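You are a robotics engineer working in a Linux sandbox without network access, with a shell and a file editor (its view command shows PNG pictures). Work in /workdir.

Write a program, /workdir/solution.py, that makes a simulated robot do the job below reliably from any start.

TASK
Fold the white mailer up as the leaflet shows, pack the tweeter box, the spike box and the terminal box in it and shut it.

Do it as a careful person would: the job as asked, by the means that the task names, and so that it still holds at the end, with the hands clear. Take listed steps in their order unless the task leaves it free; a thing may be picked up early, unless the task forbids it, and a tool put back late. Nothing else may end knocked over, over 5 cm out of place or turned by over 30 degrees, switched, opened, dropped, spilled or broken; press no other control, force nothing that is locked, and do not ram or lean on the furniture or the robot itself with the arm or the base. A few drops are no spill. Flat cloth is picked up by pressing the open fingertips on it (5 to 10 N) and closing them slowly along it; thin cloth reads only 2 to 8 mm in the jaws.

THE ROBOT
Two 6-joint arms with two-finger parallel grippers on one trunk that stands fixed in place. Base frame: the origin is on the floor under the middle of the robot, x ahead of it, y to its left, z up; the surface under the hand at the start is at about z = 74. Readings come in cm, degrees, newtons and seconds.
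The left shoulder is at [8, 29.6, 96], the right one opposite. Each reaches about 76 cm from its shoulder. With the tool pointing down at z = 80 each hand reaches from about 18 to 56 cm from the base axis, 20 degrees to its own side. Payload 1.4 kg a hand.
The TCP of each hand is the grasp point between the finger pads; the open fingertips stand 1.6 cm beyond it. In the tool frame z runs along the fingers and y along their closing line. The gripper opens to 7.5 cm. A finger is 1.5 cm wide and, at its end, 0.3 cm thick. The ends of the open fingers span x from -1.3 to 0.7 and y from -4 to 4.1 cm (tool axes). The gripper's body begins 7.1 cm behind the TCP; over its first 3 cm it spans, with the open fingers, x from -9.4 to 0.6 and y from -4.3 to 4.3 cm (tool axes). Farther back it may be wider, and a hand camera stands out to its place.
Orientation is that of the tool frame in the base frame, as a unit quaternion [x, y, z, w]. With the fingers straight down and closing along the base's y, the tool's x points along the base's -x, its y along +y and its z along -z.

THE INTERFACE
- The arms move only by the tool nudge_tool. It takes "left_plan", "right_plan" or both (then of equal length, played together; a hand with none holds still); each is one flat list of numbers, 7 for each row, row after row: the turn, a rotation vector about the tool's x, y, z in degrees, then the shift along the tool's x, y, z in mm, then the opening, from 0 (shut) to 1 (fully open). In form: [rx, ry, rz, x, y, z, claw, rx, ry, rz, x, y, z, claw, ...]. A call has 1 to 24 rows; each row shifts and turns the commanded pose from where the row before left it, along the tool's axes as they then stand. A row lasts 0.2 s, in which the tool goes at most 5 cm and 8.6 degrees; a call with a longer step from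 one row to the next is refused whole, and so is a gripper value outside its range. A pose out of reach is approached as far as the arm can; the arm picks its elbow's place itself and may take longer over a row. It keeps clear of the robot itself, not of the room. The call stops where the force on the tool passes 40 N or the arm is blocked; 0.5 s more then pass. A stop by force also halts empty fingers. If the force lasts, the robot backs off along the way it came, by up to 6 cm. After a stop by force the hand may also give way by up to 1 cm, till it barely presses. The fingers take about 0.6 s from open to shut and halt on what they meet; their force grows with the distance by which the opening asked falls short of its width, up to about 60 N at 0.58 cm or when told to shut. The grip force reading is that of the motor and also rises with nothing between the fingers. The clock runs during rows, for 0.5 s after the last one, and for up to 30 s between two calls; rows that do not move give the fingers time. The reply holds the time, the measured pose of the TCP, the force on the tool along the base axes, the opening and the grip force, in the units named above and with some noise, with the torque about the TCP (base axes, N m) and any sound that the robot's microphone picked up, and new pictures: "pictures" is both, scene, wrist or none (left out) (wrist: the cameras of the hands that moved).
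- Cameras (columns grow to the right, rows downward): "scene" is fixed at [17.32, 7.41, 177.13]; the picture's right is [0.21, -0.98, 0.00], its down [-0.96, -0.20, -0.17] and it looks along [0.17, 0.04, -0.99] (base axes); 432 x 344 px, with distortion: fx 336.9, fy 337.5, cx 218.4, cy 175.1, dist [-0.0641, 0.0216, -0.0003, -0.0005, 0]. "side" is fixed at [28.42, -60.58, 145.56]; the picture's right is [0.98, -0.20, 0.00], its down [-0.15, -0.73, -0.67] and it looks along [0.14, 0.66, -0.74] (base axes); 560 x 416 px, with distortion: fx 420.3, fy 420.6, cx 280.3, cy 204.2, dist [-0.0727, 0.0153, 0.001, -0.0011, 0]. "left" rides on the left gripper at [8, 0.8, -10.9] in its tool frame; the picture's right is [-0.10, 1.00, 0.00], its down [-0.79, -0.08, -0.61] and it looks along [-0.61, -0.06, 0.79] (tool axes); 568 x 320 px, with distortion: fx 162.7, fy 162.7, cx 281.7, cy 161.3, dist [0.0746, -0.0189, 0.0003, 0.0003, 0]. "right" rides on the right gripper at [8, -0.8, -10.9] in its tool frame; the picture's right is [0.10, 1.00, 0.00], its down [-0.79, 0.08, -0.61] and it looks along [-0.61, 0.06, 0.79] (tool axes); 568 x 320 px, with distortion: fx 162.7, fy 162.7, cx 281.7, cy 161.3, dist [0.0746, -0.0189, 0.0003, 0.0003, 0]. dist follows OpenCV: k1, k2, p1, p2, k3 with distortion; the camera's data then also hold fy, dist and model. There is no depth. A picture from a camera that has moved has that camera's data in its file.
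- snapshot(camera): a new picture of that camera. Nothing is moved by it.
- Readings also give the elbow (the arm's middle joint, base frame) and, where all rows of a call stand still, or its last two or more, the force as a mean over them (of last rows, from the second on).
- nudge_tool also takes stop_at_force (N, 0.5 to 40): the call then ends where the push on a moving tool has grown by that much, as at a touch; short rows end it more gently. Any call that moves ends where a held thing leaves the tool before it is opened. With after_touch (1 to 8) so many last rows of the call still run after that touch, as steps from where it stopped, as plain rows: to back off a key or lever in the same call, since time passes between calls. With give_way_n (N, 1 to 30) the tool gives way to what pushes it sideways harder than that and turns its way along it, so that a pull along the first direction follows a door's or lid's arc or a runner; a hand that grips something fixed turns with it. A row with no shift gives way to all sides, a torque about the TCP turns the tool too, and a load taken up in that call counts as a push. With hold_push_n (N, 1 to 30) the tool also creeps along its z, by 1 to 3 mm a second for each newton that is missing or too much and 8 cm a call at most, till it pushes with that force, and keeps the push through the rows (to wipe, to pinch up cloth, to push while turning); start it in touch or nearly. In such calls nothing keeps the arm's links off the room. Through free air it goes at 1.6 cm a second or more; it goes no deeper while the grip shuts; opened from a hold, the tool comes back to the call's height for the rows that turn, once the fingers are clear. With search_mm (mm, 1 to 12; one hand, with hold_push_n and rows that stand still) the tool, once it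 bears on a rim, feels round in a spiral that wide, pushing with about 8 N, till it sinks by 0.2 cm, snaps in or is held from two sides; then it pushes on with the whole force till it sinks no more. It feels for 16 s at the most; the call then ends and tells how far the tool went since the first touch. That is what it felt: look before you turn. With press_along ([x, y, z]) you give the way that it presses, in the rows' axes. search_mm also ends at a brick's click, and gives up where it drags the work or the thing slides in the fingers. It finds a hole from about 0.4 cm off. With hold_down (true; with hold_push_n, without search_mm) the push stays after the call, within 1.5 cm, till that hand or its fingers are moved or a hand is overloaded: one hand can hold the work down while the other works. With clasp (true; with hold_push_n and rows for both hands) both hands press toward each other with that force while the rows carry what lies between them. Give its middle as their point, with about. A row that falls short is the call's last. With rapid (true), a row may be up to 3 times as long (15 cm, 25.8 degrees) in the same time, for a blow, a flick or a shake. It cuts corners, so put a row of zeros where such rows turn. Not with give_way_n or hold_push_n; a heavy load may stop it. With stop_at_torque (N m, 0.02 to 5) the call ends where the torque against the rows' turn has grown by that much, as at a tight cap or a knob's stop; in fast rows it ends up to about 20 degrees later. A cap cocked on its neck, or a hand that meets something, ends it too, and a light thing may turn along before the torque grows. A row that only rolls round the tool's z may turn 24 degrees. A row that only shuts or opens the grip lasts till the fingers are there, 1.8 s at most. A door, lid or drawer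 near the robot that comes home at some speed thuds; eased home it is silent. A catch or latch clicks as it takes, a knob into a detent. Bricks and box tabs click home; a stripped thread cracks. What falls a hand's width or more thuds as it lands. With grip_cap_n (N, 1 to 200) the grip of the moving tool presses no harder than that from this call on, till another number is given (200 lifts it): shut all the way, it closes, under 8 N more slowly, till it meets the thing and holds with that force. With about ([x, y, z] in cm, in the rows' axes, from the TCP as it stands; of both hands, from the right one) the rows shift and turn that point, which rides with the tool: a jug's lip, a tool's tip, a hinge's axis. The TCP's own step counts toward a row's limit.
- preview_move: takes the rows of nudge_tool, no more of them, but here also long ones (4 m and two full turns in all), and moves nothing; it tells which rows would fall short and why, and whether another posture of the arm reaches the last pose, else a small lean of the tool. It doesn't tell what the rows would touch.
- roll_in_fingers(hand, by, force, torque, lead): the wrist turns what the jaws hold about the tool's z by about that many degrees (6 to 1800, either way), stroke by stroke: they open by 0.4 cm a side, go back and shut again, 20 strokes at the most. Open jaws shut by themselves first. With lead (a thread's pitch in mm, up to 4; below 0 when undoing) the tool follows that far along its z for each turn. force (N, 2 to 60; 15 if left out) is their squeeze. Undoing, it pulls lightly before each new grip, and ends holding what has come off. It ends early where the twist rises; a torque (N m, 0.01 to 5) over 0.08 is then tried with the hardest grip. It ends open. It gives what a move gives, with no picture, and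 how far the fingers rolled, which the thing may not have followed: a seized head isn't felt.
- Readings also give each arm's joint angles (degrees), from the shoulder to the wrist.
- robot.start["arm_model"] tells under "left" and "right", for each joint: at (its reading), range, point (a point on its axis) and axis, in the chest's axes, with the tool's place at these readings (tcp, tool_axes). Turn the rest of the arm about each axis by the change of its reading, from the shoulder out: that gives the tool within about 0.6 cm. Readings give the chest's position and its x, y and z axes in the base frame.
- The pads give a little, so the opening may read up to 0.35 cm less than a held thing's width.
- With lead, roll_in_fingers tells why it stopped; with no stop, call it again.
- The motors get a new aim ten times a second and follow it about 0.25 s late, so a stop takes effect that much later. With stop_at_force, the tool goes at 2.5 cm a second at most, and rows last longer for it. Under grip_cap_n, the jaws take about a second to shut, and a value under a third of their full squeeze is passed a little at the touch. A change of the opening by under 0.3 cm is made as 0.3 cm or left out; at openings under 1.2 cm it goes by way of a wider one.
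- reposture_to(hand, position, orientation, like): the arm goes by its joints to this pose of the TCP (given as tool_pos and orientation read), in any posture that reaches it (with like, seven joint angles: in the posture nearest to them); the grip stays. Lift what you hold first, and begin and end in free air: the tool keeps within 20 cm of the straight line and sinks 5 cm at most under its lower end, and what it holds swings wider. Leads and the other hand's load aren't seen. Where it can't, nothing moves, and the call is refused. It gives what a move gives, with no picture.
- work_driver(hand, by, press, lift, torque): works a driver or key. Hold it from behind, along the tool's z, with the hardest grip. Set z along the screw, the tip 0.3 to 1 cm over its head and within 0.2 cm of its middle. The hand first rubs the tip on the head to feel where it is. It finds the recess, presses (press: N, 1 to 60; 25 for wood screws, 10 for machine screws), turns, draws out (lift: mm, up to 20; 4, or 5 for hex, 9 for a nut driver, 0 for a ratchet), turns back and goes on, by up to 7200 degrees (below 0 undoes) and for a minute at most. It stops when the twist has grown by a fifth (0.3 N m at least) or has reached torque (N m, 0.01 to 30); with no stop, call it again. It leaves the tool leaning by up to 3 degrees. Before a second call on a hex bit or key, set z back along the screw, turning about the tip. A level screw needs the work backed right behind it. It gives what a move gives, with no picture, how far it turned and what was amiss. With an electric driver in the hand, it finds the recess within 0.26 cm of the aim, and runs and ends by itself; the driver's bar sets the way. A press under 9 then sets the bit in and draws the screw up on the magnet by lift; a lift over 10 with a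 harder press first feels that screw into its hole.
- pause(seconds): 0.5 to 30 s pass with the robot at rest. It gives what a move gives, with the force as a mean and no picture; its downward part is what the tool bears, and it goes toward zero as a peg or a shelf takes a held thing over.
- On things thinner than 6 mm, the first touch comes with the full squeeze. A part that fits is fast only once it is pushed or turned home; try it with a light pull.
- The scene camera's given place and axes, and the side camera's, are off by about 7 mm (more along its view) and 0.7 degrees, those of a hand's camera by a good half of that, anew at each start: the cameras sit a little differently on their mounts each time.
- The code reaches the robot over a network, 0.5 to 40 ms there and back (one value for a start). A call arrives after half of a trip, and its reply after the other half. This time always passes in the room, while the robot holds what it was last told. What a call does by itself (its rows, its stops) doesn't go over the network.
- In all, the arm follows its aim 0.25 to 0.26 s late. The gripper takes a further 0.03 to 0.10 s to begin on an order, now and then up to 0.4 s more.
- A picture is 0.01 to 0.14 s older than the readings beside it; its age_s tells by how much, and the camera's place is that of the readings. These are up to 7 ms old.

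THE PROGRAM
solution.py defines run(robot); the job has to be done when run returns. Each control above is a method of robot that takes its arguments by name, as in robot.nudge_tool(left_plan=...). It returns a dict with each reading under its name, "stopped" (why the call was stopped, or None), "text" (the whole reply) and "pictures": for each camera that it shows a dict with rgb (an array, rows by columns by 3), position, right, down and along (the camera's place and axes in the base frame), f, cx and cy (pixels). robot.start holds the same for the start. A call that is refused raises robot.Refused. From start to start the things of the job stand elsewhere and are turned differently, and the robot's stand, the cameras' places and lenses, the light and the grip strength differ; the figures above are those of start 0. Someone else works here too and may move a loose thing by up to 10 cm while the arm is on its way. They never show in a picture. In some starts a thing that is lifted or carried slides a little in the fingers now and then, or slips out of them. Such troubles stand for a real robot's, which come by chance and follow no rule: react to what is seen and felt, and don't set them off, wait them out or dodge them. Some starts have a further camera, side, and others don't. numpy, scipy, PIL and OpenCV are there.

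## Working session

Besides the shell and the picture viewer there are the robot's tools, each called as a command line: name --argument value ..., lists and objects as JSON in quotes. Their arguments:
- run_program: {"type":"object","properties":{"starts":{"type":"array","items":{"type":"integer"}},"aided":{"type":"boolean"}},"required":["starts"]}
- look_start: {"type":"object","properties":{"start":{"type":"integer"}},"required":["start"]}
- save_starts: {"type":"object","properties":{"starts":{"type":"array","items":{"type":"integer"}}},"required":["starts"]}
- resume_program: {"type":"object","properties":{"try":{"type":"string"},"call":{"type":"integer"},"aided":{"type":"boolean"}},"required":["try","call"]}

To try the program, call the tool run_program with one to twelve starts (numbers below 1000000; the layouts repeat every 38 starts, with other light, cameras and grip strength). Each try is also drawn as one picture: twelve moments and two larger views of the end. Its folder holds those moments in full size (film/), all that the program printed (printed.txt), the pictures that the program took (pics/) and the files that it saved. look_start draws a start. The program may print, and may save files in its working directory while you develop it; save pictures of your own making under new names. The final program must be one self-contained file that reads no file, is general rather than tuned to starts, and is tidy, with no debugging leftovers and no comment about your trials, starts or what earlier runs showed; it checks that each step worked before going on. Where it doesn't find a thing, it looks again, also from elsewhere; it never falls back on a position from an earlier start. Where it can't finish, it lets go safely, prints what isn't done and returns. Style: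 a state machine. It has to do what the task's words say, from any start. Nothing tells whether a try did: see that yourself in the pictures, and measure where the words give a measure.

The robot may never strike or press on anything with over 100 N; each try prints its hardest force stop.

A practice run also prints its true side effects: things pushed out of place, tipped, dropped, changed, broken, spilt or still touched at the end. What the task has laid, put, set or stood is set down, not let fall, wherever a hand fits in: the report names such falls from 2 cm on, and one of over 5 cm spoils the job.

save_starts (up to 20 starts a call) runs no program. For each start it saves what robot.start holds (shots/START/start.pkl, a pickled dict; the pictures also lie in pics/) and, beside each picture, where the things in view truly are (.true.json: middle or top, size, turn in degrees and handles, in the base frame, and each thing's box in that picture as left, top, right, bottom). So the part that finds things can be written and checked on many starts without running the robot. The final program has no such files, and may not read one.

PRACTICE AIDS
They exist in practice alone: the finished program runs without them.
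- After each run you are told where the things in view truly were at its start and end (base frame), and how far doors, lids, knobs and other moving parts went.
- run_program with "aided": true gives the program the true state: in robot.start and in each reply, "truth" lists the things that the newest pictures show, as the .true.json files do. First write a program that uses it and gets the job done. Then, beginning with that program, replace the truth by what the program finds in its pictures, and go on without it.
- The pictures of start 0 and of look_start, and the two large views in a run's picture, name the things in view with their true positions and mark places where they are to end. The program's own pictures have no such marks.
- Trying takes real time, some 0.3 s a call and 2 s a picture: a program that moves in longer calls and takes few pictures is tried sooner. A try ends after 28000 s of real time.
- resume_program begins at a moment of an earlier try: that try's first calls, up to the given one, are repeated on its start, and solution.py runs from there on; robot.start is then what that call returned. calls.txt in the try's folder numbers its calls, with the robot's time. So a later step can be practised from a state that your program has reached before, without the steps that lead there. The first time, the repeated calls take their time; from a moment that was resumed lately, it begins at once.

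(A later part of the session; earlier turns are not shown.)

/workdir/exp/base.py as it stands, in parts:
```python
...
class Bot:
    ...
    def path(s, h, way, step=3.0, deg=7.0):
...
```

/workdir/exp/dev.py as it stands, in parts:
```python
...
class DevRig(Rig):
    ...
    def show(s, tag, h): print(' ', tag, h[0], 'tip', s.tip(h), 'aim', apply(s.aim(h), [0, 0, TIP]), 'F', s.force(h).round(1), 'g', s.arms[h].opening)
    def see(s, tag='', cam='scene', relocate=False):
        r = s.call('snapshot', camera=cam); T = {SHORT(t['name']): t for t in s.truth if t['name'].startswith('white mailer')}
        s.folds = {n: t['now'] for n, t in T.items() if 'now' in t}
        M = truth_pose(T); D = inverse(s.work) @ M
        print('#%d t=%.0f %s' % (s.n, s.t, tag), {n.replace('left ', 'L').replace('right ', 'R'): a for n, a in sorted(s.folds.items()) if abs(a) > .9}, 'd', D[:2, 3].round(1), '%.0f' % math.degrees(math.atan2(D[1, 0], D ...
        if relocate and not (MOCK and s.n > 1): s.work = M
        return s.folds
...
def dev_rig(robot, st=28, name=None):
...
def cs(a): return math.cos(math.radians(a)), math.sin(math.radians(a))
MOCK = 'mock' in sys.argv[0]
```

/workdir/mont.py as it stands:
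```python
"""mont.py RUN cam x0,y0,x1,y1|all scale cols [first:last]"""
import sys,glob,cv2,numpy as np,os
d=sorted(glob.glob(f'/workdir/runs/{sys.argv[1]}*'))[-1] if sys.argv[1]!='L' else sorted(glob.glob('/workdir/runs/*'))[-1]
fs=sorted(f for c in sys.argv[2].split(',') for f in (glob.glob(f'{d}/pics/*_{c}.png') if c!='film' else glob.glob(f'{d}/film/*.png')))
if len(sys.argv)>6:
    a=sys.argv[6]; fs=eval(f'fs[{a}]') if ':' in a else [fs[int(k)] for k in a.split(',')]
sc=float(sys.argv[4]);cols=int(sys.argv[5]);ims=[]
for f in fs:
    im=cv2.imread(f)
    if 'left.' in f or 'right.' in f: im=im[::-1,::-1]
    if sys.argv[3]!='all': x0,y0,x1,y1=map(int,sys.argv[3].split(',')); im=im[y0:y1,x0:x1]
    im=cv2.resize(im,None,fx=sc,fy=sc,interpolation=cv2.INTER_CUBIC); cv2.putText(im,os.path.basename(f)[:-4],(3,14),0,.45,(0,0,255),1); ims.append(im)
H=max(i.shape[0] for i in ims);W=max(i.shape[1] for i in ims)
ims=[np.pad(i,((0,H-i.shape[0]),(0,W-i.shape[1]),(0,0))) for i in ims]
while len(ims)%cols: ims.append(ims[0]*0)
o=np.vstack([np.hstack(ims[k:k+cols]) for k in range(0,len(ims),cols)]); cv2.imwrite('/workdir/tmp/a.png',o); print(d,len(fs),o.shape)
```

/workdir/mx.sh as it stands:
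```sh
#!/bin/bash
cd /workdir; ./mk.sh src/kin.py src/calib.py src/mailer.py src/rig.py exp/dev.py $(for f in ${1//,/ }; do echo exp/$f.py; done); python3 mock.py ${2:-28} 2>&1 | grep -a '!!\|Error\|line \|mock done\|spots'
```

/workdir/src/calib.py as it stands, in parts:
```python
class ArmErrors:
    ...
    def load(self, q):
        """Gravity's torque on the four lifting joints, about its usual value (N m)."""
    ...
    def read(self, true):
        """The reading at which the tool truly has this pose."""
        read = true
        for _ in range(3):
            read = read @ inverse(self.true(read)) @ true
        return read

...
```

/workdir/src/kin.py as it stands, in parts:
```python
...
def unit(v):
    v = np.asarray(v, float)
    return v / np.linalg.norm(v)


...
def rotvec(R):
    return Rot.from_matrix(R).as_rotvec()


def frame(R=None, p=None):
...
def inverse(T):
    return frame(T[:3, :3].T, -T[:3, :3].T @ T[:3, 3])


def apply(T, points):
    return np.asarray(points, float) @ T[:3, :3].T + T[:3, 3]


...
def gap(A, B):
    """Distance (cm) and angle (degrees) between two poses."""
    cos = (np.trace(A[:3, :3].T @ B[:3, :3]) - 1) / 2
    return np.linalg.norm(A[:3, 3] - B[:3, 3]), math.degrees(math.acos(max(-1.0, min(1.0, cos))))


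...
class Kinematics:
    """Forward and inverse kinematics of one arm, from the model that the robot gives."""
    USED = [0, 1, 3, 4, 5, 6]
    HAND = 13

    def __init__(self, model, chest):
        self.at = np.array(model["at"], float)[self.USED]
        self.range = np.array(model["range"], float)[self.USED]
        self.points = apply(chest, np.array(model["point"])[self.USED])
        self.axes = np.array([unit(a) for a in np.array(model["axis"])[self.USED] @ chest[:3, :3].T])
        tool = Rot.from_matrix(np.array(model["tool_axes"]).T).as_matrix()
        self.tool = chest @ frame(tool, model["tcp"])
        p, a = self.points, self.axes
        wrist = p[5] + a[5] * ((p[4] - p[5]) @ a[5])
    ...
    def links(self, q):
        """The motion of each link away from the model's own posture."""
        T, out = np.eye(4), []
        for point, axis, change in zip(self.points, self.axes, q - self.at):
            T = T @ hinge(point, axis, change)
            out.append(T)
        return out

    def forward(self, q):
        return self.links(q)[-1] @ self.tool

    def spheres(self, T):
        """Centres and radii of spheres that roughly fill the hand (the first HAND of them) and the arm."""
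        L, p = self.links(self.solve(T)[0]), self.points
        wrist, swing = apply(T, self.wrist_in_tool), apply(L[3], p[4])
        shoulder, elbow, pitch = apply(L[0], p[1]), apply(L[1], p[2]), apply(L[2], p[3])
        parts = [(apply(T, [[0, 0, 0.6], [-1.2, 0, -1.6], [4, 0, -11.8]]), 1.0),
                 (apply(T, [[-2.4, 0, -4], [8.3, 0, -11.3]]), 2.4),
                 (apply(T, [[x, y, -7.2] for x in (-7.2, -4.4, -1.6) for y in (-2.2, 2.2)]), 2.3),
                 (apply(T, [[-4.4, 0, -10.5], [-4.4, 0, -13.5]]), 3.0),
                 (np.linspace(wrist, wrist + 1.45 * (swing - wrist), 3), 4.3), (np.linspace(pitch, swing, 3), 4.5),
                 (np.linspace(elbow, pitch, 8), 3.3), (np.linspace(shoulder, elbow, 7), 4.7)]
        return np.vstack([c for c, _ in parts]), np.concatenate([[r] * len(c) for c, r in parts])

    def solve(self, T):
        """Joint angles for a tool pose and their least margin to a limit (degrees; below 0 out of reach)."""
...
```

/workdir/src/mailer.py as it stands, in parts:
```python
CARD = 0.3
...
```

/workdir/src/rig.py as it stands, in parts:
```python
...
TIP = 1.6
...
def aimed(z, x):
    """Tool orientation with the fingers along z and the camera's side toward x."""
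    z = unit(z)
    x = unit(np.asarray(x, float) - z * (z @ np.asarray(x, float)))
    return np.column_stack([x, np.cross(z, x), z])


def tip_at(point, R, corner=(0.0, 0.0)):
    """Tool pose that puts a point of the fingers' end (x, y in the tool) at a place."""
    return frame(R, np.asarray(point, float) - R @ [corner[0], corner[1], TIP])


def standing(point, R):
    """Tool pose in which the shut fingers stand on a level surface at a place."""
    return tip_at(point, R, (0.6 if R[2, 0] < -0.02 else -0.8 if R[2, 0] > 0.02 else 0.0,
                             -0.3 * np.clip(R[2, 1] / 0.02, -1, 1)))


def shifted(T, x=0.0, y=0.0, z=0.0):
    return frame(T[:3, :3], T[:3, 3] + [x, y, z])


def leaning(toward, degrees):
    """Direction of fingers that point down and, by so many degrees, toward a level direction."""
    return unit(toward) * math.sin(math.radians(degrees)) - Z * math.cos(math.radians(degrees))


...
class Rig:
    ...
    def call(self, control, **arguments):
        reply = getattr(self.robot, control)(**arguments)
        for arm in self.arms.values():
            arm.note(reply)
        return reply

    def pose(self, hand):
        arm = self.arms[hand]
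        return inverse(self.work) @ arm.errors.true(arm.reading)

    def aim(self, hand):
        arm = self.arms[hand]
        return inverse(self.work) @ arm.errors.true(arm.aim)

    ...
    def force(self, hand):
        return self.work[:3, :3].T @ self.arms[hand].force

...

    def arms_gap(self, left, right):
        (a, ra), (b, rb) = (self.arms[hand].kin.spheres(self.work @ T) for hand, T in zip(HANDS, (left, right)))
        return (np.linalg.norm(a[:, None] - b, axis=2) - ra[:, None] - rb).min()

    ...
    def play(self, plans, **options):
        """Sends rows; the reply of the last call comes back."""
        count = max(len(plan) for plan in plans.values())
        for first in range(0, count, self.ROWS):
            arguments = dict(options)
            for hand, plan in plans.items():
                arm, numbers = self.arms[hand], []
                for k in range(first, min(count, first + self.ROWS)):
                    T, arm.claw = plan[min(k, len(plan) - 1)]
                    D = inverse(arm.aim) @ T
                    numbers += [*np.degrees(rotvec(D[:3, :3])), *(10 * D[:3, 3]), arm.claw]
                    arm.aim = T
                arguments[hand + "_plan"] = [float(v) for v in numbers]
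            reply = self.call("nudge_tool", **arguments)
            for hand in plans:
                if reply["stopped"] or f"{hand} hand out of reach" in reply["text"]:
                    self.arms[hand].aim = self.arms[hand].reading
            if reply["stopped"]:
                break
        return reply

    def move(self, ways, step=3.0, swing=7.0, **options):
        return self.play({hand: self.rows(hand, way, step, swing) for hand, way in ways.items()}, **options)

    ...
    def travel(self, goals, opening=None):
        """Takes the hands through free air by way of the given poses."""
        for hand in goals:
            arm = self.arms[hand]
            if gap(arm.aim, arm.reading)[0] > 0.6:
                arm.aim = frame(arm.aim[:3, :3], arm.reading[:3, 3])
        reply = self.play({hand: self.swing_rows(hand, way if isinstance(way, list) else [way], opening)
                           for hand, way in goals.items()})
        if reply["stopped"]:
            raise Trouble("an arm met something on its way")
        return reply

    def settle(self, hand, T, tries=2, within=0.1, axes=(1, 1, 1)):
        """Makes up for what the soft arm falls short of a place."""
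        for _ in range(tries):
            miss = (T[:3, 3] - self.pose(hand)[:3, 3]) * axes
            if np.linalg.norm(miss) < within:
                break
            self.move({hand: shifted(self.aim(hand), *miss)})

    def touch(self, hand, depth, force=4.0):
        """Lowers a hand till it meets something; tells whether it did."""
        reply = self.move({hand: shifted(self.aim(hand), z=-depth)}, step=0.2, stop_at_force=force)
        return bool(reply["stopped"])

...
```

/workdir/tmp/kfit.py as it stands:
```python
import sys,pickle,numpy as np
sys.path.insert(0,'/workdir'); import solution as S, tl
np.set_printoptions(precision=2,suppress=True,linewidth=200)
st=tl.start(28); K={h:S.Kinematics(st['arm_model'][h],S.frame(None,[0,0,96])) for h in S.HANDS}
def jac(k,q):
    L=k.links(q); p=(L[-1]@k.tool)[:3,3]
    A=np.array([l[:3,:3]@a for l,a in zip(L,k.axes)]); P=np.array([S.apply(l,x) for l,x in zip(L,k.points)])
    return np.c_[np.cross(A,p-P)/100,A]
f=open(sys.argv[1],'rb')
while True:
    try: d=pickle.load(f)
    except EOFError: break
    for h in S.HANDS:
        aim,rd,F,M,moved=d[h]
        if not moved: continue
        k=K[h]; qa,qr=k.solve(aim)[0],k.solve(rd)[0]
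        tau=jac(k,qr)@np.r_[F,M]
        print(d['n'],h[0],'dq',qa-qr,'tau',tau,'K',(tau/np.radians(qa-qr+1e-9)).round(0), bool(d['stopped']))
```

```bash
cd /workdir && python3 tmp/kfit.py runs/028_start28/log.pkl | head -28; python3 - <<'E'
import pickle,numpy as np,sys
sys.path.insert(0,'/workdir'); import solution as S
np.set_printoptions(precision=2,suppress=True,linewidth=200)
f=open('/workdir/runs/028_start28/log.pkl','rb')
for k in range(28):
    d=pickle.load(f); aim,rd,F,M,m=d['right']
    print(d['n'],rd[:3,3],aim[:3,3]-rd[:3,3],np.degrees(S.rotvec(aim[:3,:3]@rd[:3,:3].T)),F,M)
E
```

```text
2 r dq [ 0.8  -0.26 -0.23  0.16  0.34  1.12] tau [-0.12 -0.36 -0.77 -0.35  0.07 -0.07] K [  -8.   77.  194. -121.   12.   -3.] False
3 r dq [ 0.57  0.8   0.19 -0.45  0.35  0.87] tau [-0.12 -0.18 -0.12  0.06  0.1  -0.06] K [-12. -12. -35.  -7.  16.  -4.] False
4 r dq [ 0.2   0.55  0.56 -0.58  0.26  0.5 ] tau [ 0.08 -0.16 -0.21 -0.06 -0.06 -0.04] K [ 24. -16. -22.   6. -13.  -4.] False
5 r dq [ 0.09  2.52  0.64 -2.53  0.02  0.42] tau [ 0.31 -2.38 -0.67  0.61  0.17  0.  ] K [190. -54. -61. -14. 480.   1.] False
6 r dq [-0.05  6.01  1.5  -7.78 -0.05  0.41] tau [-0.37 -7.3  -2.32  1.73  0.05 -0.  ] K [417. -70. -89. -13. -59.  -1.] False
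7 r dq [ 0.79  5.62  1.24 -9.97  0.03  1.18] tau [-1.3  -7.13 -2.18  1.97  0.18 -0.12] K [ -94.  -73. -100.  -11.  396.   -6.] False
8 r dq [-0.6   5.86  2.42 -6.34  0.02 -0.53] tau [ 1.2  -7.89 -3.44  0.94  0.    0.17] K [-115.  -77.  -81.   -8.    8.  -19.] False
9 r dq [ 2.08  6.26  1.52 -7.07 -0.46  2.69] tau [-2.17 -8.   -3.11  1.35  0.25 -0.45] K [ -60.  -73. -117.  -11.  -31.  -10.] False
10 r dq [-1.56  5.67  1.97 -9.37  0.87 -1.83] tau [ 2.19 -7.34 -2.36  1.76 -0.27  0.4 ] K [-81. -74. -69. -11. -18. -13.] False
11 r dq [ 0.18  1.81  1.87 -4.    0.05  0.05] tau [ 0.29 -3.59 -2.12  0.13  0.09  0.1 ] K [  94. -114.  -65.   -2.   99.  107.] False
12 r dq [-0.02 -0.68 -0.03 -0.12 -0.05 -0.01] tau [-0.07  0.34  0.15 -0.06  0.07 -0.04] K [ 176.  -29. -251.   29.  -74.  212.] False
13 r dq [-0.14 -0.29 -0.48 -0.17 -0.07 -0.13] tau [ 0.12  0.33  0.16 -0.15 -0.04  0.01] K [-48. -65. -19.  50.  37.  -6.] False
14 r dq [ 0.01  0.59  0.19 -0.76 -0.05 -0.15] tau [-0.32  0.48  0.83  0.54  0.11 -0.02] K [-1580.    46.   251.   -41.  -122.     7.] False
15 r dq [-0.06  0.76  0.92 -1.18  0.02 -0.11] tau [ 0.14 -0.26 -0.19 -0.03 -0.02 -0.02] K [-131.  -20.  -12.    2.  -51.   12.] False
16 r dq [-0.1   0.89  0.27 -0.63  0.01 -0.15] tau [-0.23 -0.4  -0.23  0.01  0.11 -0.06] K [132. -26. -48.  -1. 555.  22.] False
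17 r dq [ 0.07  1.5   0.46 -1.42  0.03 -0.1 ] tau [ 0.06 -2.59 -1.74 -0.36  0.16 -0.03] K [  56.  -99. -218.   14.  293.   16.] False
18 r dq [-0.04  3.86  0.95 -4.34 -0.12 -0.19] tau [-0.56 -4.38 -0.92  1.24  0.3  -0.11] K [ 843.  -65.  -56.  -16. -147.   32.] False
19 r dq [ 0.38  3.76  0.64 -6.88 -0.05  0.27] tau [-0.7  -4.06 -0.54  1.58  0.12 -0.02] K [-104.  -62.  -49.  -13. -146.   -5.] False
20 r dq [-0.38  3.51  1.95 -2.52 -0.13 -0.69] tau [ 0.48 -5.58 -2.87 -0.01 -0.08  0.06] K [-73. -91. -84.   0.  33.  -5.] False
21 r dq [ 1.3   4.11  0.61 -3.22 -0.45  1.16] tau [-1.43 -4.89 -1.68  0.76  0.09 -0.17] K [ -63.  -68. -158.  -14.  -12.   -8.] False
22 r dq [-1.3   3.87  0.89 -5.22  0.12 -1.45] tau [ 1.48 -4.27 -0.85  1.32 -0.17  0.26] K [-65. -63. -54. -15. -85. -10.] False
23 r dq [-0.13  1.03  1.3  -2.23 -0.17 -0.03] tau [ 0.27 -2.52 -1.83 -0.42 -0.07 -0.01] K [-120. -139.  -80.   11.   24.   22.] False
24 r dq [-0.1  -0.68  0.08 -0.01 -0.17 -0.12] tau [ 0.01  0.14 -0.18 -0.24 -0.03  0.03] K [  -5.  -12. -124. 1104.   11.  -13.] False
25 r dq [-0.08 -0.82 -0.56  0.01 -0.05 -0.08] tau [ 0.1   0.59  0.36  0.01 -0.05  0.03] K [-78. -41. -36.  60.  67. -23.] False
26 r dq [-0.12 -0.3   0.43  0.04  0.23 -0.14] tau [-0.09 -0.12 -0.53 -0.4   0.03 -0.04] K [  43.   23.  -70. -536.    8.   15.] False
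27 r dq [ 0.01  0.49  0.65 -0.89  0.37 -0.03] tau [-0.04 -0.2  -0.16  0.01  0.   -0.03] K [-306.  -23.  -14.   -1.    0.   73.] False
28 r dq [-0.07  0.99  0.37 -1.01  0.35 -0.1 ] tau [ 0.02 -0.24 -0.44 -0.2  -0.05  0.01] K [-21. -14. -68.  12.  -7.  -5.] False
29 r dq [-0.05  2.9   0.66 -3.17  0.24 -0.19] tau [ 0.18 -0.41 -0.14  0.07 -0.05  0.02] K [-209.   -8.  -13.   -1.  -13.   -7.] True
1 [ 31.56 -53.89  95.31] [ 0.    0.   -0.01] [ 0.   -0.   -0.11] [ 0.9  0.1 -0.4] [ 0.   -0.02  0.02]
2 [ 30.46 -38.73  89.34] [0.2 0.3 0.2] [-0.25 -0.24 -0.36] [ 1.3 -1.1  1.2] [0.03 0.03 0.04]
3 [ 30.63 -38.7   83.89] [-0.03  0.25 -0.41] [-0.    0.59 -0.34] [-0.3 -0.5  0.9] [0.   0.03 0.03]
4 [ 30.81 -38.62  77.79] [-0.32  0.17 -0.39] [ 0.01  0.56 -0.34] [0.4 0.  0.5] [0.04 0.02 0.05]
5 [ 30.73 -38.63  75.58] [-0.31  0.18 -1.22] [ 0.25  0.57 -0.32] [-1.7  1.9 11.9] [-0.34  0.17 -0.01]
6 [ 30.57 -38.54  75.24] [-0.2   0.09 -2.91] [ 0.02 -0.29 -0.45] [-5.6  0.5 35.9] [ 0.24  0.12 -0.01]
7 [ 30.73 -38.54  75.22] [ 1.16  0.09 -2.89] [-0.86 -2.97 -0.38] [-6.1 -3.1 34.4] [ 0.68 -0.02 -0.01]
8 [ 30.4  -38.67  75.24] [-1.54  0.23 -2.9 ] [ 0.55  1.86 -0.08] [-1.9  6.  36.9] [-0.75  0.42 -0.1 ]
9 [ 30.6  -38.33  75.29] [-0.23  1.4  -2.96] [ 1.07  0.41 -0.5 ] [-7.4 -7.4 38. ] [ 1.34 -0.3   0.27]
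10 [ 30.56 -38.85  75.31] [-0.18 -1.12 -2.97] [-1.7  -1.25  0.12] [-1.8 10.1 35.2] [-1.2   0.52 -0.13]
11 [ 30.81 -38.66  75.6 ] [-0.39  0.21 -1.24] [-0.15 -0.29  0.12] [ 0.6  1.3 15. ] [-0.28  0.18 -0.08]
12 [ 30.21 -38.36  77.11] [ 0.28 -0.09  0.29] [-0.23 -0.8  -0.  ] [ 0.1 -0.4 -1.6] [-0.01  0.01  0.02]
13 [ 30.23 -38.25  85.21] [ 0.39 -0.19  0.3 ] [-0.26 -0.9  -0.  ] [ 0.6  0.3 -1.7] [-0.04 -0.01  0.  ]
14 [ 47.43 -42.45  89.99] [ 0.17 -0.04 -0.51] [0.03 0.01 0.16] [-2.5  0.  -0.9] [ 0.   -0.04 -0.01]
15 [ 47.76 -42.51  84.39] [-0.17 -0.01 -0.93] [0.11 0.48 0.05] [0.2 0.2 0.6] [-0.03  0.01  0.03]
16 [ 47.75 -42.51  78.17] [-0.2  -0.04 -0.75] [0.12 0.51 0.05] [-0.1 -0.6  1. ] [-0.01  0.03  0.03]
17 [ 47.75 -42.66  75.66] [-0.23  0.1  -1.26] [0.11 0.53 0.16] [ 1.5 -0.3  5.5] [-0.18  0.07  0.  ]
18 [ 47.76 -42.63  75.54] [-0.26  0.07 -3.15] [0.21 0.42 0.17] [-5.1  0.1 13. ] [-0.07  0.05  0.04]
19 [ 47.89 -42.58  75.5 ] [ 1.12  0.01 -3.1 ] [-0.62 -2.4   0.13] [-5.7  0.1 12.6] [ 0.15  0.03 -0.02]
20 [ 47.62 -42.75  75.56] [-1.62  0.19 -3.18] [0.87 2.8  0.32] [ 0.1  1.2 13.7] [-0.1   0.09 -0.03]
21 [ 47.78 -42.37  75.56] [-0.28  1.32 -3.18] [1.04 1.27 0.23] [-4.  -2.5 13.4] [ 0.49 -0.1   0.11]
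22 [ 47.71 -42.95  75.58] [-0.21 -1.13 -3.18] [-0.49 -0.34  0.11] [-3.5  5.  12.8] [-0.4   0.21 -0.15]
23 [ 47.81 -42.59  75.64] [-0.29  0.03 -1.24] [ 0.18  0.05 -0.07] [ 2.2 -0.1  5.2] [0.   0.09 0.03]
24 [ 47.39 -42.46  76.96] [ 0.16 -0.09  0.46] [-0.04 -0.63  0.04] [ 0.9 -0.2 -0.8] [ 0.02 -0.02 -0.02]
25 [ 47.17 -42.33  84.64] [ 0.42 -0.18  0.83] [-0.37 -1.33  0.01] [ 0.   0.3 -1.4] [ 0.01  0.   -0.02]
26 [ 28.82 -21.81  89.62] [-0.18 -0.2  -0.06] [-0.3   0.08 -0.02] [1.6 0.1 0. ] [ 0.04 -0.01  0.02]
27 [ 28.7  -21.84  83.92] [-0.12 -0.15 -0.43] [-0.43  0.11 -0.03] [ 0.  -0.3  0.9] [0.04 0.   0.03]
28 [ 28.58 -21.81  77.89] [-0.11 -0.19 -0.49] [-0.46  0.2  -0.03] [0.8 0.4 0.4] [0.02 0.02 0.  ]
```

```bash
cd /workdir && python3 - <<'E'
s=open('src/kin.py').read()
s=s.replace('''    HAND = 13
''','''    HAND = 13
    STIFFNESS = np.array([75.0, 75.0, 75.0, 11.0, 11.0, 11.0])
''')
s=s.replace('''    def spheres(self, T):''','''    def loaded(self, T, force, point):
        """The command under which the soft joints let the tool rest at T while it pushes at a point with a force."""
        q = self.solve(T)[0]
        L = self.links(q)
        torque = [np.cross(link[:3, :3] @ axis, point - apply(link, at)) @ force / 100
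                  for link, axis, at in zip(L, self.axes, self.points)]
        return self.forward(q + np.degrees(torque / self.STIFFNESS)) @ inverse(L[-1] @ self.tool) @ T

    def spheres(self, T):''')
open('src/kin.py','w').write(s)
s=open('src/rig.py').read()
s=s.replace('''    def arms_gap(self''','''    def pushing(self, hand, T, force, corner=(0.0, 0.0)):
        """The aim that makes the fingers' end push with a force (N) while the tool stays at T."""
        T = self.work @ T
        aim = self.arms[hand].kin.loaded(T, self.work[:3, :3] @ force, apply(T, [*corner, TIP]))
        return inverse(self.work) @ aim

    def arms_gap(self''')
s=s.replace('''        for hand in goals:
            arm = self.arms[hand]
            if gap(arm.aim, arm.reading)[0] > 0.6:
                arm.aim = frame(arm.aim[:3, :3], arm.reading[:3, 3])
''','''        for hand in goals:
            arm = self.arms[hand]
            if gap(arm.aim, arm.reading)[0] > 1.2:
                arm.aim = frame(arm.aim[:3, :3], arm.reading[:3, 3])
''')
open('src/rig.py','w').write(s)
E
cat > exp/lib.py <<'E'
def outward(g, hand, point): return g.work[:3, :3].T @ g.arms[hand].outward(apply(g.work, [point[0], point[1], 0]))
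def hold(g, hand, point, force=22, R=None, side=(0, 0, 0)):
    out = outward(g, hand, point)
    T = standing([*point, CARD], aimed(leaning(out, 11), -out) if R is None else R)
    g.travel({hand: shifted(T, z=4)}, 0)
    g.move({hand: shifted(T, z=.8)}, step=1.5); g.settle(hand, shifted(T, z=.8), 1, .3)
    miss = g.aim(hand)[:3, 3] - g.pose(hand)[:3, 3]
    g.move({hand: [shifted(T, *miss * [1, 1, 0]), shifted(g.pushing(hand, T, -Z * force + side), *miss * [1, 1, 0])]}, step=.6); g.show('hold', hand)
def lift_off(g, hand, dz=6):
    P = g.pose(hand); g.move({hand: [P, shifted(P, z=dz)]}, step=2)
class Crease:
    def __init__(s, point, out, length): s.point = np.array([*point, CARD / 2]); s.out = np.array(out, float); s.length = length
    def along(s, a): return s.out * cs(a)[0] + Z * cs(a)[1]
    def ahead(s, a): return -s.out * cs(a)[1] + Z * cs(a)[0]
    def at(s, a, r, off=0): return s.point + s.along(a) * r + s.ahead(a) * off
def pry(g, hand, c, x, press=8, lift=3.2, top=35, w=4, tilt=20):
    R = lambda a: aimed(leaning(-c.out, tilt - .6 * a), x); corner = (0, np.sign(R(0)[:, 1] @ c.out) * w / 2)
    P = lambda a, more=0, z=0: tip_at(c.at(a, c.length + more, -.1) + Z * z, R(a), corner)
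    g.travel({hand: P(0, 1.2, 4)}, w)
    g.move({hand: P(0, 1.2, 1)}, step=1.5); g.settle(hand, P(0, 1.2, 1), 1, .2)
    g.touch(hand, 2.2); dz = g.pose(hand)[2, 3] - P(0)[2, 3]; print('  touch dz %.2f' % dz)
    way = [g.pushing(hand, P(0, 0, dz), -Z * 1.5, corner), g.pushing(hand, P(0, 0, dz), -Z * 1.5 - c.out * press, corner)]
    way += [g.pushing(hand, P(a, 0, dz), -c.along(a) * press + c.ahead(a) * (1.2 + lift * min(1, a / 16)), corner) for a in np.arange(5, top + 1, 5)]
    g.move({hand: way}, step=.5)
    tip = apply(g.pose(hand), [*corner, TIP]) - c.point - Z * dz
    print('  pried', tip, 'angle %.1f r %.2f' % (math.degrees(math.atan2(tip[2], tip @ c.out)), math.hypot(tip[2], tip @ c.out)), g.force(hand))
    return dz, corner
E
cat > exp/f4.py <<'E'
def run(robot):
    g = dev_rig(robot, name='A'); h = 'right'
    g.travel({'right': standing([3, -15, 6], aimed(-Z, -X))}, 0)
    hold(g, 'left', (-3, 2), 24, side=-Y * 3)
    g.see(relocate=not MOCK)
    c = Crease((3, -5.9), -Y, 7.25)
    dz, corner = pry(g, h, c, -X); g.see(cam=h)
    R = lambda a: aimed(-c.along(a), -X)
    here = g.pose(h)
    g.move({h: [here, shifted(here, *c.along(30) * 1.5), tip_at(c.at(10, 8.5) + Z * dz, R(50), corner)]}, step=1); a = g.see('rel', cam=h).get('front', 0)
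    if a < 10 and not MOCK: return
    g.move({h: [tip_at(c.at(7, 6) + Z * dz, R(45), corner), tip_at(c.at(30, 5) + Z * dz, R(45), corner), (tip_at(c.at(50, 4.6) + Z * dz, R(50)), 1.2), 0]}, step=.8); g.show('grip', h); g.see(cam=h)
    lift_off(g, 'left'); g.travel({'left': standing([-3, 24, 12], aimed(-Z, -X))}); g.see(cam='side')
    G = lambda a: shifted(tip_at(c.at(a, 4.6), R(a)), z=dz - .4)
    a0 = 50
    for a in (70, 90, 110, 120):
        g.move({h: [G(k) for k in range(a0, a + 1, 10)]}); g.show('a%d' % a, h); g.see(cam='side')
        g.move({h: [G(a - 15), 3.5]}); g.see('rel', cam='side'); 
        if a in (70, 110): g.call('pause', seconds=20); g.see('20s', cam='side')
        g.move({h: 0}); a0 = a - 10
E
./mx.sh lib,f4
```

```text
  !! arms gap -0.6 call 31
  !! arms gap -0.6 call 34
mock done 26 calls 42.6
```

```bash
cd /workdir && sed -i "s/hold(g, 'left', (-3, 2), 24/hold(g, 'left', (-6, 2.5), 24/; s/Crease((3, -5.9)/Crease((4, -5.9)/" exp/f4.py && ./mx.sh lib,f4
```

```text
  !! arms gap -1.0 call 31
  !! arms gap -1.0 call 34
  !! margin right (np.float64(-1.5698396074260046), 4) [ 39.2   73.12  38.45  89.57 111.16  43.08]
mock done 26 calls 42.6
```

resume_program --try "024_start28" --call 21 --aided true

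```text
start 28: the program ran to its end; ended at 59 s after 15 calls; force stops 0; side effects: mailer is still touched; picture: runs/029_start28/film.png
truly, at the start (base frame, cm): white mailer middle [35.5, 1.8, 74.1], turned -90.0 degrees; tweeter box middle [50.2, 34.7, 74.9], turned 11.0 degrees; white mailer inside top [35.9, 1.8, 74.3], turned -90.0 degrees; spike box middle [58.6, -23.6, 74.8], turned 80.0 degrees; terminal box middle [41.7, -29.9, 74.8], turned 43.0 degrees; white mailer left outer wall middle [35.4, 15.8, 74.1], turned to -0.0 degrees (shut 90.0, open 0.0); white mailer left front ear middle [26.0, 14.4, 74.1], turned to -0.0 degrees (shut 90.0, open 0.0); white mailer left wall top middle [35.4, 19.8, 74.1], turned to 0.0 degrees (shut 90.0, open 0.0); red lead middle [36.4, -63.0, 74.3]; white mailer front wall middle [25.9, 1.8, 74.1], turned to -0.0 degrees (shut 90.0, open 0.0); white mailer left back ear middle [44.8, 14.5, 74.1], turned to 0.0 degrees (shut 90.0, open 0.0); white mailer left inner wall middle [35.4, 23.7, 74.1], turned to 0.0 degrees (shut 90.0, open 0.0); white mailer back wall middle [45.0, 1.8, 74.1], turned to -0.0 degrees (shut 90.0, open 0.0); red plug middle [48.8, -60.6, 74.7], turned -90.0 degrees; red plug middle [48.8, -65.4, 74.7], turned -90.0 degrees; white mailer right front ear middle [26.1, -10.9, 74.1], turned to -0.0 degrees (shut 90.0, open 0.0)
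truly, at the end (base frame, cm): white mailer middle [35.6, -3.4, 74.1], turned 0.0 degrees; tweeter box middle [50.2, 34.7, 74.9], turned 11.0 degrees; white mailer inside top [35.6, -3.0, 74.3], turned 0.0 degrees; spike box middle [58.6, -23.6, 74.8], turned 80.0 degrees; terminal box middle [41.7, -29.9, 74.8], turned 43.0 degrees; white mailer front wall middle [35.6, -12.9, 74.2], turned to 0.0 degrees (shut 90.0, open 0.0); white mailer left outer wall middle [21.6, -3.4, 74.2], turned to 0.0 degrees (shut 90.0, open 0.0); white mailer left back ear middle [23.0, 6.0, 74.2], turned to 0.1 degrees (shut 90.0, open 0.0); white mailer back wall middle [35.7, 6.1, 74.1], turned to 0.0 degrees (shut 90.0, open 0.0); white mailer right front ear middle [48.2, -12.9, 74.2], turned to 0.0 degrees (shut 90.0, open 0.0); white mailer left wall top middle [17.6, -3.4, 74.2], turned to 0.0 degrees (shut 90.0, open 0.0); white mailer left front ear middle [23.0, -12.8, 74.2], turned to 0.1 degrees (shut 90.0, open 0.0); white mailer left inner wall middle [13.7, -3.4, 74.2], turned to 0.0 degrees (shut 90.0, open 0.0); white mailer left lid wing middle [23.8, 15.6, 74.2], turned to 0.1 degrees (shut 90.0, open 0.0); white mailer lid middle [35.7, 15.5, 74.1], turned to -0.0 degrees (shut 90.0, open 0.0); white mailer right outer wall middle [49.6, -3.5, 74.1], turned to -0.0 degrees (shut 90.0, open 0.0)
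truly, parts that move: white mailer left outer wall turns from 90 (shut) to 0 (open) degrees: -0 at the start, -0.3 to 0.1 on the way, 0 at the end; white mailer left front ear turns from 90 (shut) to 0 (open) degrees: -0 at the start, -0 to 0.1 on the way, 0.1 at the end; white mailer left wall top turns from 90 (shut) to 0 (open) degrees: 0 at the start, 0 to 0 on the way, 0 at the end; white mailer front wall turns from 90 (shut) to 0 (open) degrees: -0 at the start, -0 to -0 on the way, 0 at the end; white mailer left back ear turns from 90 (shut) to 0 (open) degrees: 0 at the start, 0 to 0.1 on the way, 0.1 at the end; white mailer left inner wall turns from 90 (shut) to 0 (open) degrees: 0 at the start, 0 to 0 on the way, 0 at the end; white mailer back wall turns from 90 (shut) to 0 (open) degrees: -0 at the start, -0.1 to -0 on the way, 0 at the end; white mailer right front ear turns from 90 (shut) to 0 (open) degrees: -0 at the start, -0 to -0 on the way, 0 at the end
  hold l tip [-6.24  2.16 -0.08] aim [-8.45  4.86 -4.58] F [-0.2  1.5 23.2] g 0.0
#27 t=45  {} d [0. 0.] -0 
  touch dz 0.31
  pried [ 0.72 -0.99  4.67] angle 78.0 r 4.77 [-1.48 -1.13 -0.5 ]
#34 t=56  {} d [0.  0.2] 1 
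#36 t=59 rel {} d [0.  0.2] 1
```

```bash
cd /workdir && python3 - <<'E'
s=open('exp/lib.py').read()
s=s.replace("""    way = [g.pushing(hand, P(0, 0, dz), -Z * 1.5, corner), g.pushing(hand, P(0, 0, dz), -Z * 1.5 - c.out * press, corner)]
    way += [""","""    g.move({hand: [P(0, 1.2, dz - .2), P(0, -2.2, dz - .3), g.pushing(hand, P(0, 0, dz), -Z * 3 - c.out * press, corner)]}, step=.5)
    print('  in', apply(g.pose(hand), [*corner, TIP]) - c.at(0, c.length), g.force(hand))
    way = [""")
open('exp/lib.py','w').write(s)
s=open('exp/f4.py').read()
s=s.replace("R = lambda a: aimed(-c.along(a), -X)","R = lambda a: aimed(-c.along(a) + X * .3, -X)")
open('exp/f4.py','w').write(s)
E
./mx.sh lib,f4
```

```text
  !! arms gap -1.0 call 32
  !! arms gap -1.0 call 34
mock done 26 calls 42.8
```

resume_program --try "024_start28" --call 21 --aided true

```text
start 28: the program ran to its end; ended at 59 s after 15 calls; force stops 0; side effects: mailer is still touched; picture: runs/030_start28/film.png
truly, at the start (base frame, cm): white mailer middle [35.5, 1.8, 74.1], turned -90.0 degrees; tweeter box middle [50.2, 34.7, 74.9], turned 11.0 degrees; white mailer inside top [35.9, 1.8, 74.3], turned -90.0 degrees; spike box middle [58.6, -23.6, 74.8], turned 80.0 degrees; terminal box middle [41.7, -29.9, 74.8], turned 43.0 degrees; white mailer left outer wall middle [35.4, 15.8, 74.1], turned to -0.0 degrees (shut 90.0, open 0.0); white mailer left front ear middle [26.0, 14.4, 74.1], turned to -0.0 degrees (shut 90.0, open 0.0); white mailer left wall top middle [35.4, 19.8, 74.1], turned to 0.0 degrees (shut 90.0, open 0.0); red lead middle [36.4, -63.0, 74.3]; white mailer front wall middle [25.9, 1.8, 74.1], turned to -0.0 degrees (shut 90.0, open 0.0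); white mailer left back ear middle [44.8, 14.5, 74.1], turned to 0.0 degrees (shut 90.0, open 0.0); white mailer left inner wall middle [35.4, 23.7, 74.1], turned to 0.0 degrees (shut 90.0, open 0.0); white mailer back wall middle [45.0, 1.8, 74.1], turned to -0.0 degrees (shut 90.0, open 0.0); red plug middle [48.8, -60.6, 74.7], turned -90.0 degrees; red plug middle [48.8, -65.4, 74.7], turned -90.0 degrees; white mailer right front ear middle [26.1, -10.9, 74.1], turned to -0.0 degrees (shut 90.0, open 0.0)
truly, at the end (base frame, cm): white mailer middle [35.7, -2.2, 74.1], turned 4.0 degrees; tweeter box middle [50.2, 34.7, 74.9], turned 11.0 degrees; white mailer inside top [35.7, -1.8, 74.3], turned 4.0 degrees; spike box middle [58.6, -23.6, 74.8], turned 80.0 degrees; terminal box middle [41.7, -29.9, 74.8], turned 43.0 degrees; white mailer front wall middle [36.4, -11.7, 74.2], turned to 0.0 degrees (shut 90.0, open 0.0); white mailer left outer wall middle [21.8, -3.3, 74.1], turned to 0.0 degrees (shut 90.0, open 0.0); white mailer left back ear middle [22.4, 6.2, 74.2], turned to 0.1 degrees (shut 90.0, open 0.0); white mailer back wall middle [35.0, 7.3, 74.2], turned to 0.0 degrees (shut 90.0, open 0.0); white mailer left wall top middle [17.8, -3.5, 74.2], turned to 0.0 degrees (shut 90.0, open 0.0); white mailer right front ear middle [49.0, -10.7, 74.2], turned to 0.0 degrees (shut 90.0, open 0.0); white mailer left front ear middle [23.8, -12.5, 74.2], turned to 0.1 degrees (shut 90.0, open 0.0); white mailer left inner wall middle [13.9, -3.8, 74.2], turned to 0.0 degrees (shut 90.0, open 0.0); white mailer left lid wing middle [22.5, 15.8, 74.2], turned to 0.1 degrees (shut 90.0, open 0.0); white mailer lid middle [34.4, 16.7, 74.2], turned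 to -0.0 degrees (shut 90.0, open 0.0); white mailer right outer wall middle [49.7, -1.2, 74.1], turned to -0.0 degrees (shut 90.0, open 0.0)
truly, parts that move: white mailer left outer wall turns from 90 (shut) to 0 (open) degrees: -0 at the start, -0.3 to 0.2 on the way, 0 at the end; white mailer left front ear turns from 90 (shut) to 0 (open) degrees: -0 at the start, -0 to 0.1 on the way, 0.1 at the end; white mailer left wall top turns from 90 (shut) to 0 (open) degrees: 0 at the start, 0 to 0 on the way, 0 at the end; white mailer front wall turns from 90 (shut) to 0 (open) degrees: -0 at the start, -0 to -0 on the way, 0 at the end; white mailer left back ear turns from 90 (shut) to 0 (open) degrees: 0 at the start, 0 to 0.1 on the way, 0.1 at the end; white mailer left inner wall turns from 90 (shut) to 0 (open) degrees: 0 at the start, 0 to 0 on the way, 0 at the end; white mailer back wall turns from 90 (shut) to 0 (open) degrees: -0 at the start, -0.1 to -0 on the way, 0 at the end; white mailer right front ear turns from 90 (shut) to 0 (open) degrees: -0 at the start, -0 to -0 on the way, 0 at the end
  hold l tip [-6.32  2.12 -0.08] aim [-8.58  4.9  -4.58] F [ 0.2  1.7 23.2] g 0.0
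#27 t=45  {} d [0. 0.] -0 
  touch dz 0.32
  in [0.23 3.2  0.86] [ 0.41 -0.59  0.6 ]
  pried [ 0.81 -1.11  4.5 ] angle 76.2 r 4.64 [-1.68 -1.33 -0.5 ]
#34 t=56  {} d [0.1 1.4] 5 
#36 t=59 rel {} d [0.1 1.4] 5
```

```bash
cd /workdir && python3 - <<'E'
s=open('exp/lib.py').read()
a=s.index('def pry(')
s=s[:a]+'''def pry(g, hand, c, x, press=8, lift=3.2, top=35, w=4, tilt=20):
    R = lambda a: aimed(leaning(-c.out, tilt - .3 * a), x); corner = (0, np.sign(R(0)[:, 1] @ c.out) * w / 2)
    P = lambda a, more=0: tip_at(c.at(a, c.length + more, -.1), R(a), corner)
    g.travel({hand: shifted(P(0, 1.2), z=4)}, w)
    g.move({hand: shifted(P(0, 1.2), z=1)}, step=1.5); g.settle(hand, shifted(P(0, 1.2), z=1), 1, .2)
    g.touch(hand, 2.2); dz = g.pose(hand)[2, 3] - P(0)[2, 3]; print('  touch dz %.2f' % dz)
    g.move({hand: [shifted(P(0, 1.2), z=dz - .2), shifted(P(0, -.4 * press), z=dz - .3)]}, step=.5)
    off = apply(g.pose(hand), [*corner, TIP]) - c.at(0, c.length, -.1); off[2] = dz
    if MOCK: off *= 0
    print('  in', off, g.force(hand))
    way = [shifted(g.pushing(hand, P(a), -c.along(a) * press + c.ahead(a) * (min(1.2, a - 2) + lift * min(1, a / 16)), corner), *off) for a in np.arange(0, top + 1, 5)]
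    g.move({hand: way}, step=.5)
    tip = apply(g.pose(hand), [*corner, TIP]) - c.point - off
    print('  pried', tip, 'angle %.1f r %.2f' % (math.degrees(math.atan2(tip[2], tip @ c.out)), math.hypot(tip[2], tip @ c.out)), g.force(hand))
    return dz, corner
'''
open('exp/lib.py','w').write(s)
E
sed -i "s/hold(g, 'left', (-6, 2.5), 24/hold(g, 'left', (-4, 4), 26/; s/Crease((4, -5.9)/Crease((-3, -5.9)/; s/standing(\[3, -15, 6\]/standing([-3, -15, 6]/" exp/f4.py && ./mx.sh lib,f4
```

```text
  !! arms gap -0.1 call 32
  !! arms gap -0.1 call 34
mock done 26 calls 42.8
```

resume_program --try "024_start28" --call 21 --aided true

```text
start 28: the program ran to its end; ended at 60 s after 15 calls; force stops 0; side effects: mailer is still touched; picture: runs/031_start28/film.png
truly, at the start (base frame, cm): white mailer middle [35.5, 1.8, 74.1], turned -90.0 degrees; tweeter box middle [50.2, 34.7, 74.9], turned 11.0 degrees; white mailer inside top [35.9, 1.8, 74.3], turned -90.0 degrees; spike box middle [58.6, -23.6, 74.8], turned 80.0 degrees; terminal box middle [41.7, -29.9, 74.8], turned 43.0 degrees; white mailer left outer wall middle [35.4, 15.8, 74.1], turned to -0.0 degrees (shut 90.0, open 0.0); white mailer left front ear middle [26.0, 14.4, 74.1], turned to -0.0 degrees (shut 90.0, open 0.0); white mailer left wall top middle [35.4, 19.8, 74.1], turned to 0.0 degrees (shut 90.0, open 0.0); red lead middle [36.4, -63.0, 74.3]; white mailer front wall middle [25.9, 1.8, 74.1], turned to -0.0 degrees (shut 90.0, open 0.0); white mailer left back ear middle [44.8, 14.5, 74.1], turned to 0.0 degrees (shut 90.0, open 0.0); white mailer left inner wall middle [35.4, 23.7, 74.1], turned to 0.0 degrees (shut 90.0, open 0.0); white mailer back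 wall middle [45.0, 1.8, 74.1], turned to -0.0 degrees (shut 90.0, open 0.0); red plug middle [48.8, -60.6, 74.7], turned -90.0 degrees; red plug middle [48.8, -65.4, 74.7], turned -90.0 degrees; white mailer right front ear middle [26.1, -10.9, 74.1], turned to -0.0 degrees (shut 90.0, open 0.0)
truly, at the end (base frame, cm): white mailer middle [35.8, -0.7, 74.1], turned 0.0 degrees; tweeter box middle [50.2, 34.7, 74.9], turned 11.0 degrees; white mailer inside top [35.8, -0.3, 74.3], turned 0.0 degrees; spike box middle [58.6, -23.6, 74.8], turned 80.0 degrees; terminal box middle [41.7, -29.9, 74.8], turned 43.0 degrees; white mailer front wall middle [35.7, -10.3, 74.2], turned to 0.0 degrees (shut 90.0, open 0.0); white mailer back wall middle [35.8, 8.8, 74.2], turned to 0.0 degrees (shut 90.0, open 0.0); white mailer left outer wall middle [21.8, -0.7, 74.2], turned to 0.0 degrees (shut 90.0, open 0.0); white mailer left back ear middle [23.1, 8.7, 74.2], turned to 0.1 degrees (shut 90.0, open 0.0); white mailer left front ear middle [23.1, -10.1, 74.2], turned to 0.1 degrees (shut 90.0, open 0.0); white mailer left wall top middle [17.8, -0.7, 74.2], turned to 0.0 degrees (shut 90.0, open 0.0); white mailer left inner wall middle [13.8, -0.7, 74.2], turned to 0.0 degrees (shut 90.0, open 0.0); white mailer lid middle [35.8, 18.2, 74.2], turned to -0.0 degrees (shut 90.0, open 0.0); white mailer right front ear middle [48.4, -10.2, 74.2], turned to 0.0 degrees (shut 90.0, open 0.0); white mailer right outer wall middle [49.8, -0.8, 74.1], turned to -0.0 degrees (shut 90.0, open 0.0); white mailer right back ear middle [48.4, 8.6, 74.2], turned to 0.1 degrees (shut 90.0, open 0.0)
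truly, parts that move: white mailer left outer wall turns from 90 (shut) to 0 (open) degrees: -0 at the start, -0.3 to 0.2 on the way, 0 at the end; white mailer left front ear turns from 90 (shut) to 0 (open) degrees: -0 at the start, -0 to 0.1 on the way, 0.1 at the end; white mailer left wall top turns from 90 (shut) to 0 (open) degrees: 0 at the start, 0 to 0 on the way, 0 at the end; white mailer front wall turns from 90 (shut) to 0 (open) degrees: -0 at the start, -0 to -0 on the way, 0 at the end; white mailer left back ear turns from 90 (shut) to 0 (open) degrees: 0 at the start, 0 to 0.1 on the way, 0.1 at the end; white mailer left inner wall turns from 90 (shut) to 0 (open) degrees: 0 at the start, 0 to 0 on the way, 0 at the end; white mailer back wall turns from 90 (shut) to 0 (open) degrees: -0 at the start, -0.1 to -0 on the way, 0 at the end; white mailer right front ear turns from 90 (shut) to 0 (open) degrees: -0 at the start, -0 to -0 on the way, 0 at the end
  hold l tip [-4.28  3.73 -0.15] aim [-7.15  6.68 -5.04] F [-0.2  3.  26.7] g 0.0
#27 t=45  {} d [0. 0.] -0 
  touch dz 0.32
  in [0.02 1.56 0.32] [-0.42 -4.61  4.7 ]
  pried [ 0.61 -3.44  4.01] angle 49.3 r 5.28 [-0.1 -5.5 -1.6]
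#34 t=57  {} d [0.1 2.9] 1 
#36 t=60 rel {} d [0.1 2.9] 1
```

```bash
cd /workdir && cat > tmp/lg.py <<'E'
import pickle,numpy as np,sys,glob
sys.path.insert(0,'/workdir'); import solution as S
np.set_printoptions(precision=2,suppress=True,linewidth=200)
f=open(glob.glob(f'/workdir/runs/{sys.argv[1]}*/log.pkl')[0],'rb'); a,b=int(sys.argv[2]),int(sys.argv[3])
while True:
    try: d=pickle.load(f)
    except EOFError: break
    if a<=d['n']<=b: print(d['n'],*[f"{h[0]}{'*' if d[h][4] else ' '} {S.apply(d[h][1],[0,0,1.6])} F {d[h][2]} M {d[h][3]}" for h in S.HANDS])
E
python3 tmp/lg.py 031 25 34; python3 tmp/lg.py 027 26 36; python3 mont.py 031 right all 1 2
```

```text
25 l* [31.17 -1.33 75.68] F [0.3 0.1 0.8] M [0.01 0.   0.04] r  [ 32.66 -18.38  80.38] F [ 0.8  0.  -0.4] M [ 0.06 -0.02  0.01]
26 l* [30.55 -1.01 74.22] F [-0.1  3.  26.7] M [ 0.19  0.05 -0.07] r  [ 32.65 -18.38  80.38] F [ 1.4 -0.4 -0.6] M [0.01 0.   0.05]
28 l  [30.55 -1.01 74.22] F [-0.6  2.2 26.5] M [ 0.2   0.06 -0.01] r* [ 33.05 -16.01  79.25] F [0.3 0.5 0.1] M [-0.04 -0.01  0.01]
29 l  [30.55 -1.01 74.22] F [ 0.   1.9 26.3] M [0.19 0.05 0.  ] r* [ 33.16 -15.99  76.54] F [-0.8  1.2  1.9] M [-0.03  0.02 -0.01]
30 l  [30.55 -1.01 74.22] F [-0.1  2.5 25.8] M [ 0.17  0.06 -0.03] r* [ 32.42 -16.15  75.5 ] F [0.4 0.5 0. ] M [-0.04  0.03  0.  ]
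31 l  [30.73 -0.87 74.66] F [0.  0.7 2.5] M [0.03 0.02 0.02] r* [ 32.4  -16.11  74.86] F [-0.9  0.2  0.4] M [-0.04  0.   -0.03]
32 l  [30.72 -0.71 74.66] F [-0.7  0.9  0.5] M [ 0.02  0.   -0.03] r* [ 32.59 -13.26  74.74] F [-0.5 -4.6  4.7] M [-0.2  -0.02  0.01]
33 l  [30.73 -0.61 74.63] F [-1.   2.7  2.9] M [-0.53 -0.12  0.  ] r* [33.29 -9.43 78.9 ] F [-0.2 -5.5 -1.6] M [0.22 0.04 0.02]
26 l* [31.21 -1.32 74.56] F [-1.3  2.2  9.1] M [ 0.1   0.05 -0.05] r  [ 32.65 -18.38  80.38] F [ 1.4 -0.3 -0.6] M [0.01 0.   0.05]
27 l* [31.19 -1.33 74.32] F [-4.6  5.  25.1] M [0.18 0.09 0.01] r  [ 32.65 -18.38  80.38] F [ 0.6  0.6 -0.3] M [0. 0. 0.]
29 l  [31.17 -1.36 74.3 ] F [-4.3  5.1 26.6] M [0.2  0.11 0.05] r* [ 32.92 -16.52  78.82] F [0.  0.4 0.4] M [-0.06  0.05 -0.02]
30 l  [31.19 -1.35 74.29] F [-4.9  4.7 27.1] M [ 0.22  0.12 -0.04] r* [ 32.9  -16.51  75.89] F [ 0.  -0.1  0.8] M [0.01 0.02 0.  ]
31 l  [31.19 -1.35 74.29] F [-4.7  4.9 27.5] M [ 0.24  0.11 -0.01] r* [ 32.48 -16.48  75.51] F [-0.6  0.   0. ] M [-0.02  0.02  0.  ]
32 l  [31.19 -1.35 74.29] F [-4.3  5.5 27.7] M [ 0.2   0.1  -0.02] r* [ 32.51 -16.55  74.82] F [-1.5 -0.7  0.2] M [-0.01  0.    0.01]
33 l  [31.2  -1.35 74.29] F [-4.5  4.6 26.7] M [ 0.23  0.13 -0.04] r* [ 32.44 -14.33  74.59] F [  0.6 -10.8   8.1] M [-0.29 -0.05  0.03]
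34 l  [31.19 -1.35 74.29] F [-4.8  5.4 27.9] M [0.21 0.11 0.  ] r* [ 32.44 -14.32  74.64] F [ 1.3 -8.2  1.1] M [-0.14 -0.02  0.06]
36 l  [31.19 -1.35 74.29] F [-4.7  6.  27.5] M [0.18 0.11 0.01] r* [ 32.43 -14.34  74.82] F [ 1.6 -7.  -0.8] M [-0.08 -0.02  0.04]
/workdir/runs/031_start28 2 (320, 1136, 3)
```

View /workdir/tmp/a.png

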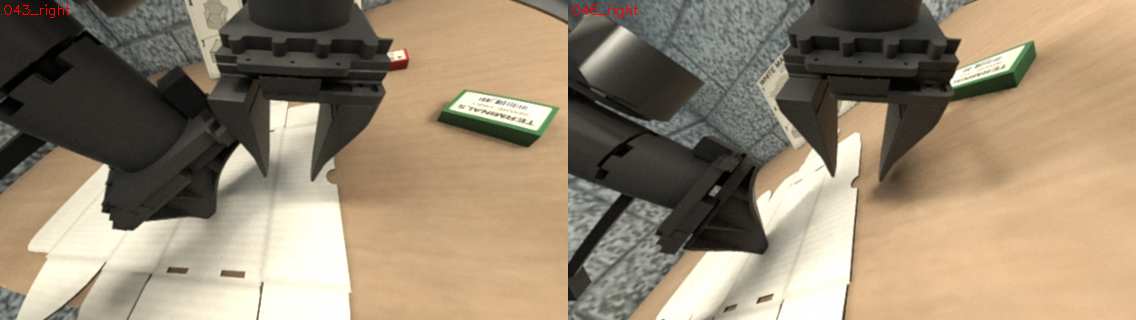

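```bash
cd /workdir && python3 - <<'E'
s=open('exp/lib.py').read()
s=s.replace("""    g.touch(hand, 2.2); dz = g.pose(hand)[2, 3] - P(0)[2, 3]; print('  touch dz %.2f' % dz)
    g.move({hand: [shifted(P(0, 1.2), z=dz - .2), shifted(P(0, -.4 * press), z=dz - .3)]}, step=.5)
    off = apply(g.pose(hand), [*corner, TIP]) - c.at(0, c.length, -.1); off[2] = dz
    if MOCK: off *= 0
""","""    miss = g.aim(hand)[:3, 3] - g.pose(hand)[:3, 3]; miss[2] = min(0, miss[2])
    g.move({hand: [shifted(P(0, 1.2), *miss - Z * .5), shifted(P(0, -.4 * press), *miss - Z * .4)]}, step=.5)
    off = apply(g.pose(hand), [*corner, TIP]) - c.at(0, c.length, -.1)
    if MOCK: off *= 0
    dz = off[2]
""")
open('exp/lib.py','w').write(s)
s=open('src/rig.py').read()
s=s.replace('''            for hand in plans:
                if reply["stopped"] or f"{hand} hand out of reach" in reply["text"]:
                    self.arms[hand].aim = self.arms[hand].reading
''','''            for hand, arm in self.arms.items():
                if reply["stopped"] or f"{hand} hand out of reach" in reply["text"]:
                    arm.aim = arm.reading
''')
open('src/rig.py','w').write(s)
s=open('exp/f4.py').read()
s=s.replace("hold(g, 'left', (-4, 4), 26, side=-Y * 3)","out = outward(g, 'left', (-4, 3)); hold(g, 'left', (-4, 3), 26, aimed(leaning(unit(out - Y), 28), -out), side=-Y * 3)")
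open('exp/f4.py','w').write(s)
E
./mx.sh lib,f4
```

```text
mock done 25 calls 43.099999999999994
```

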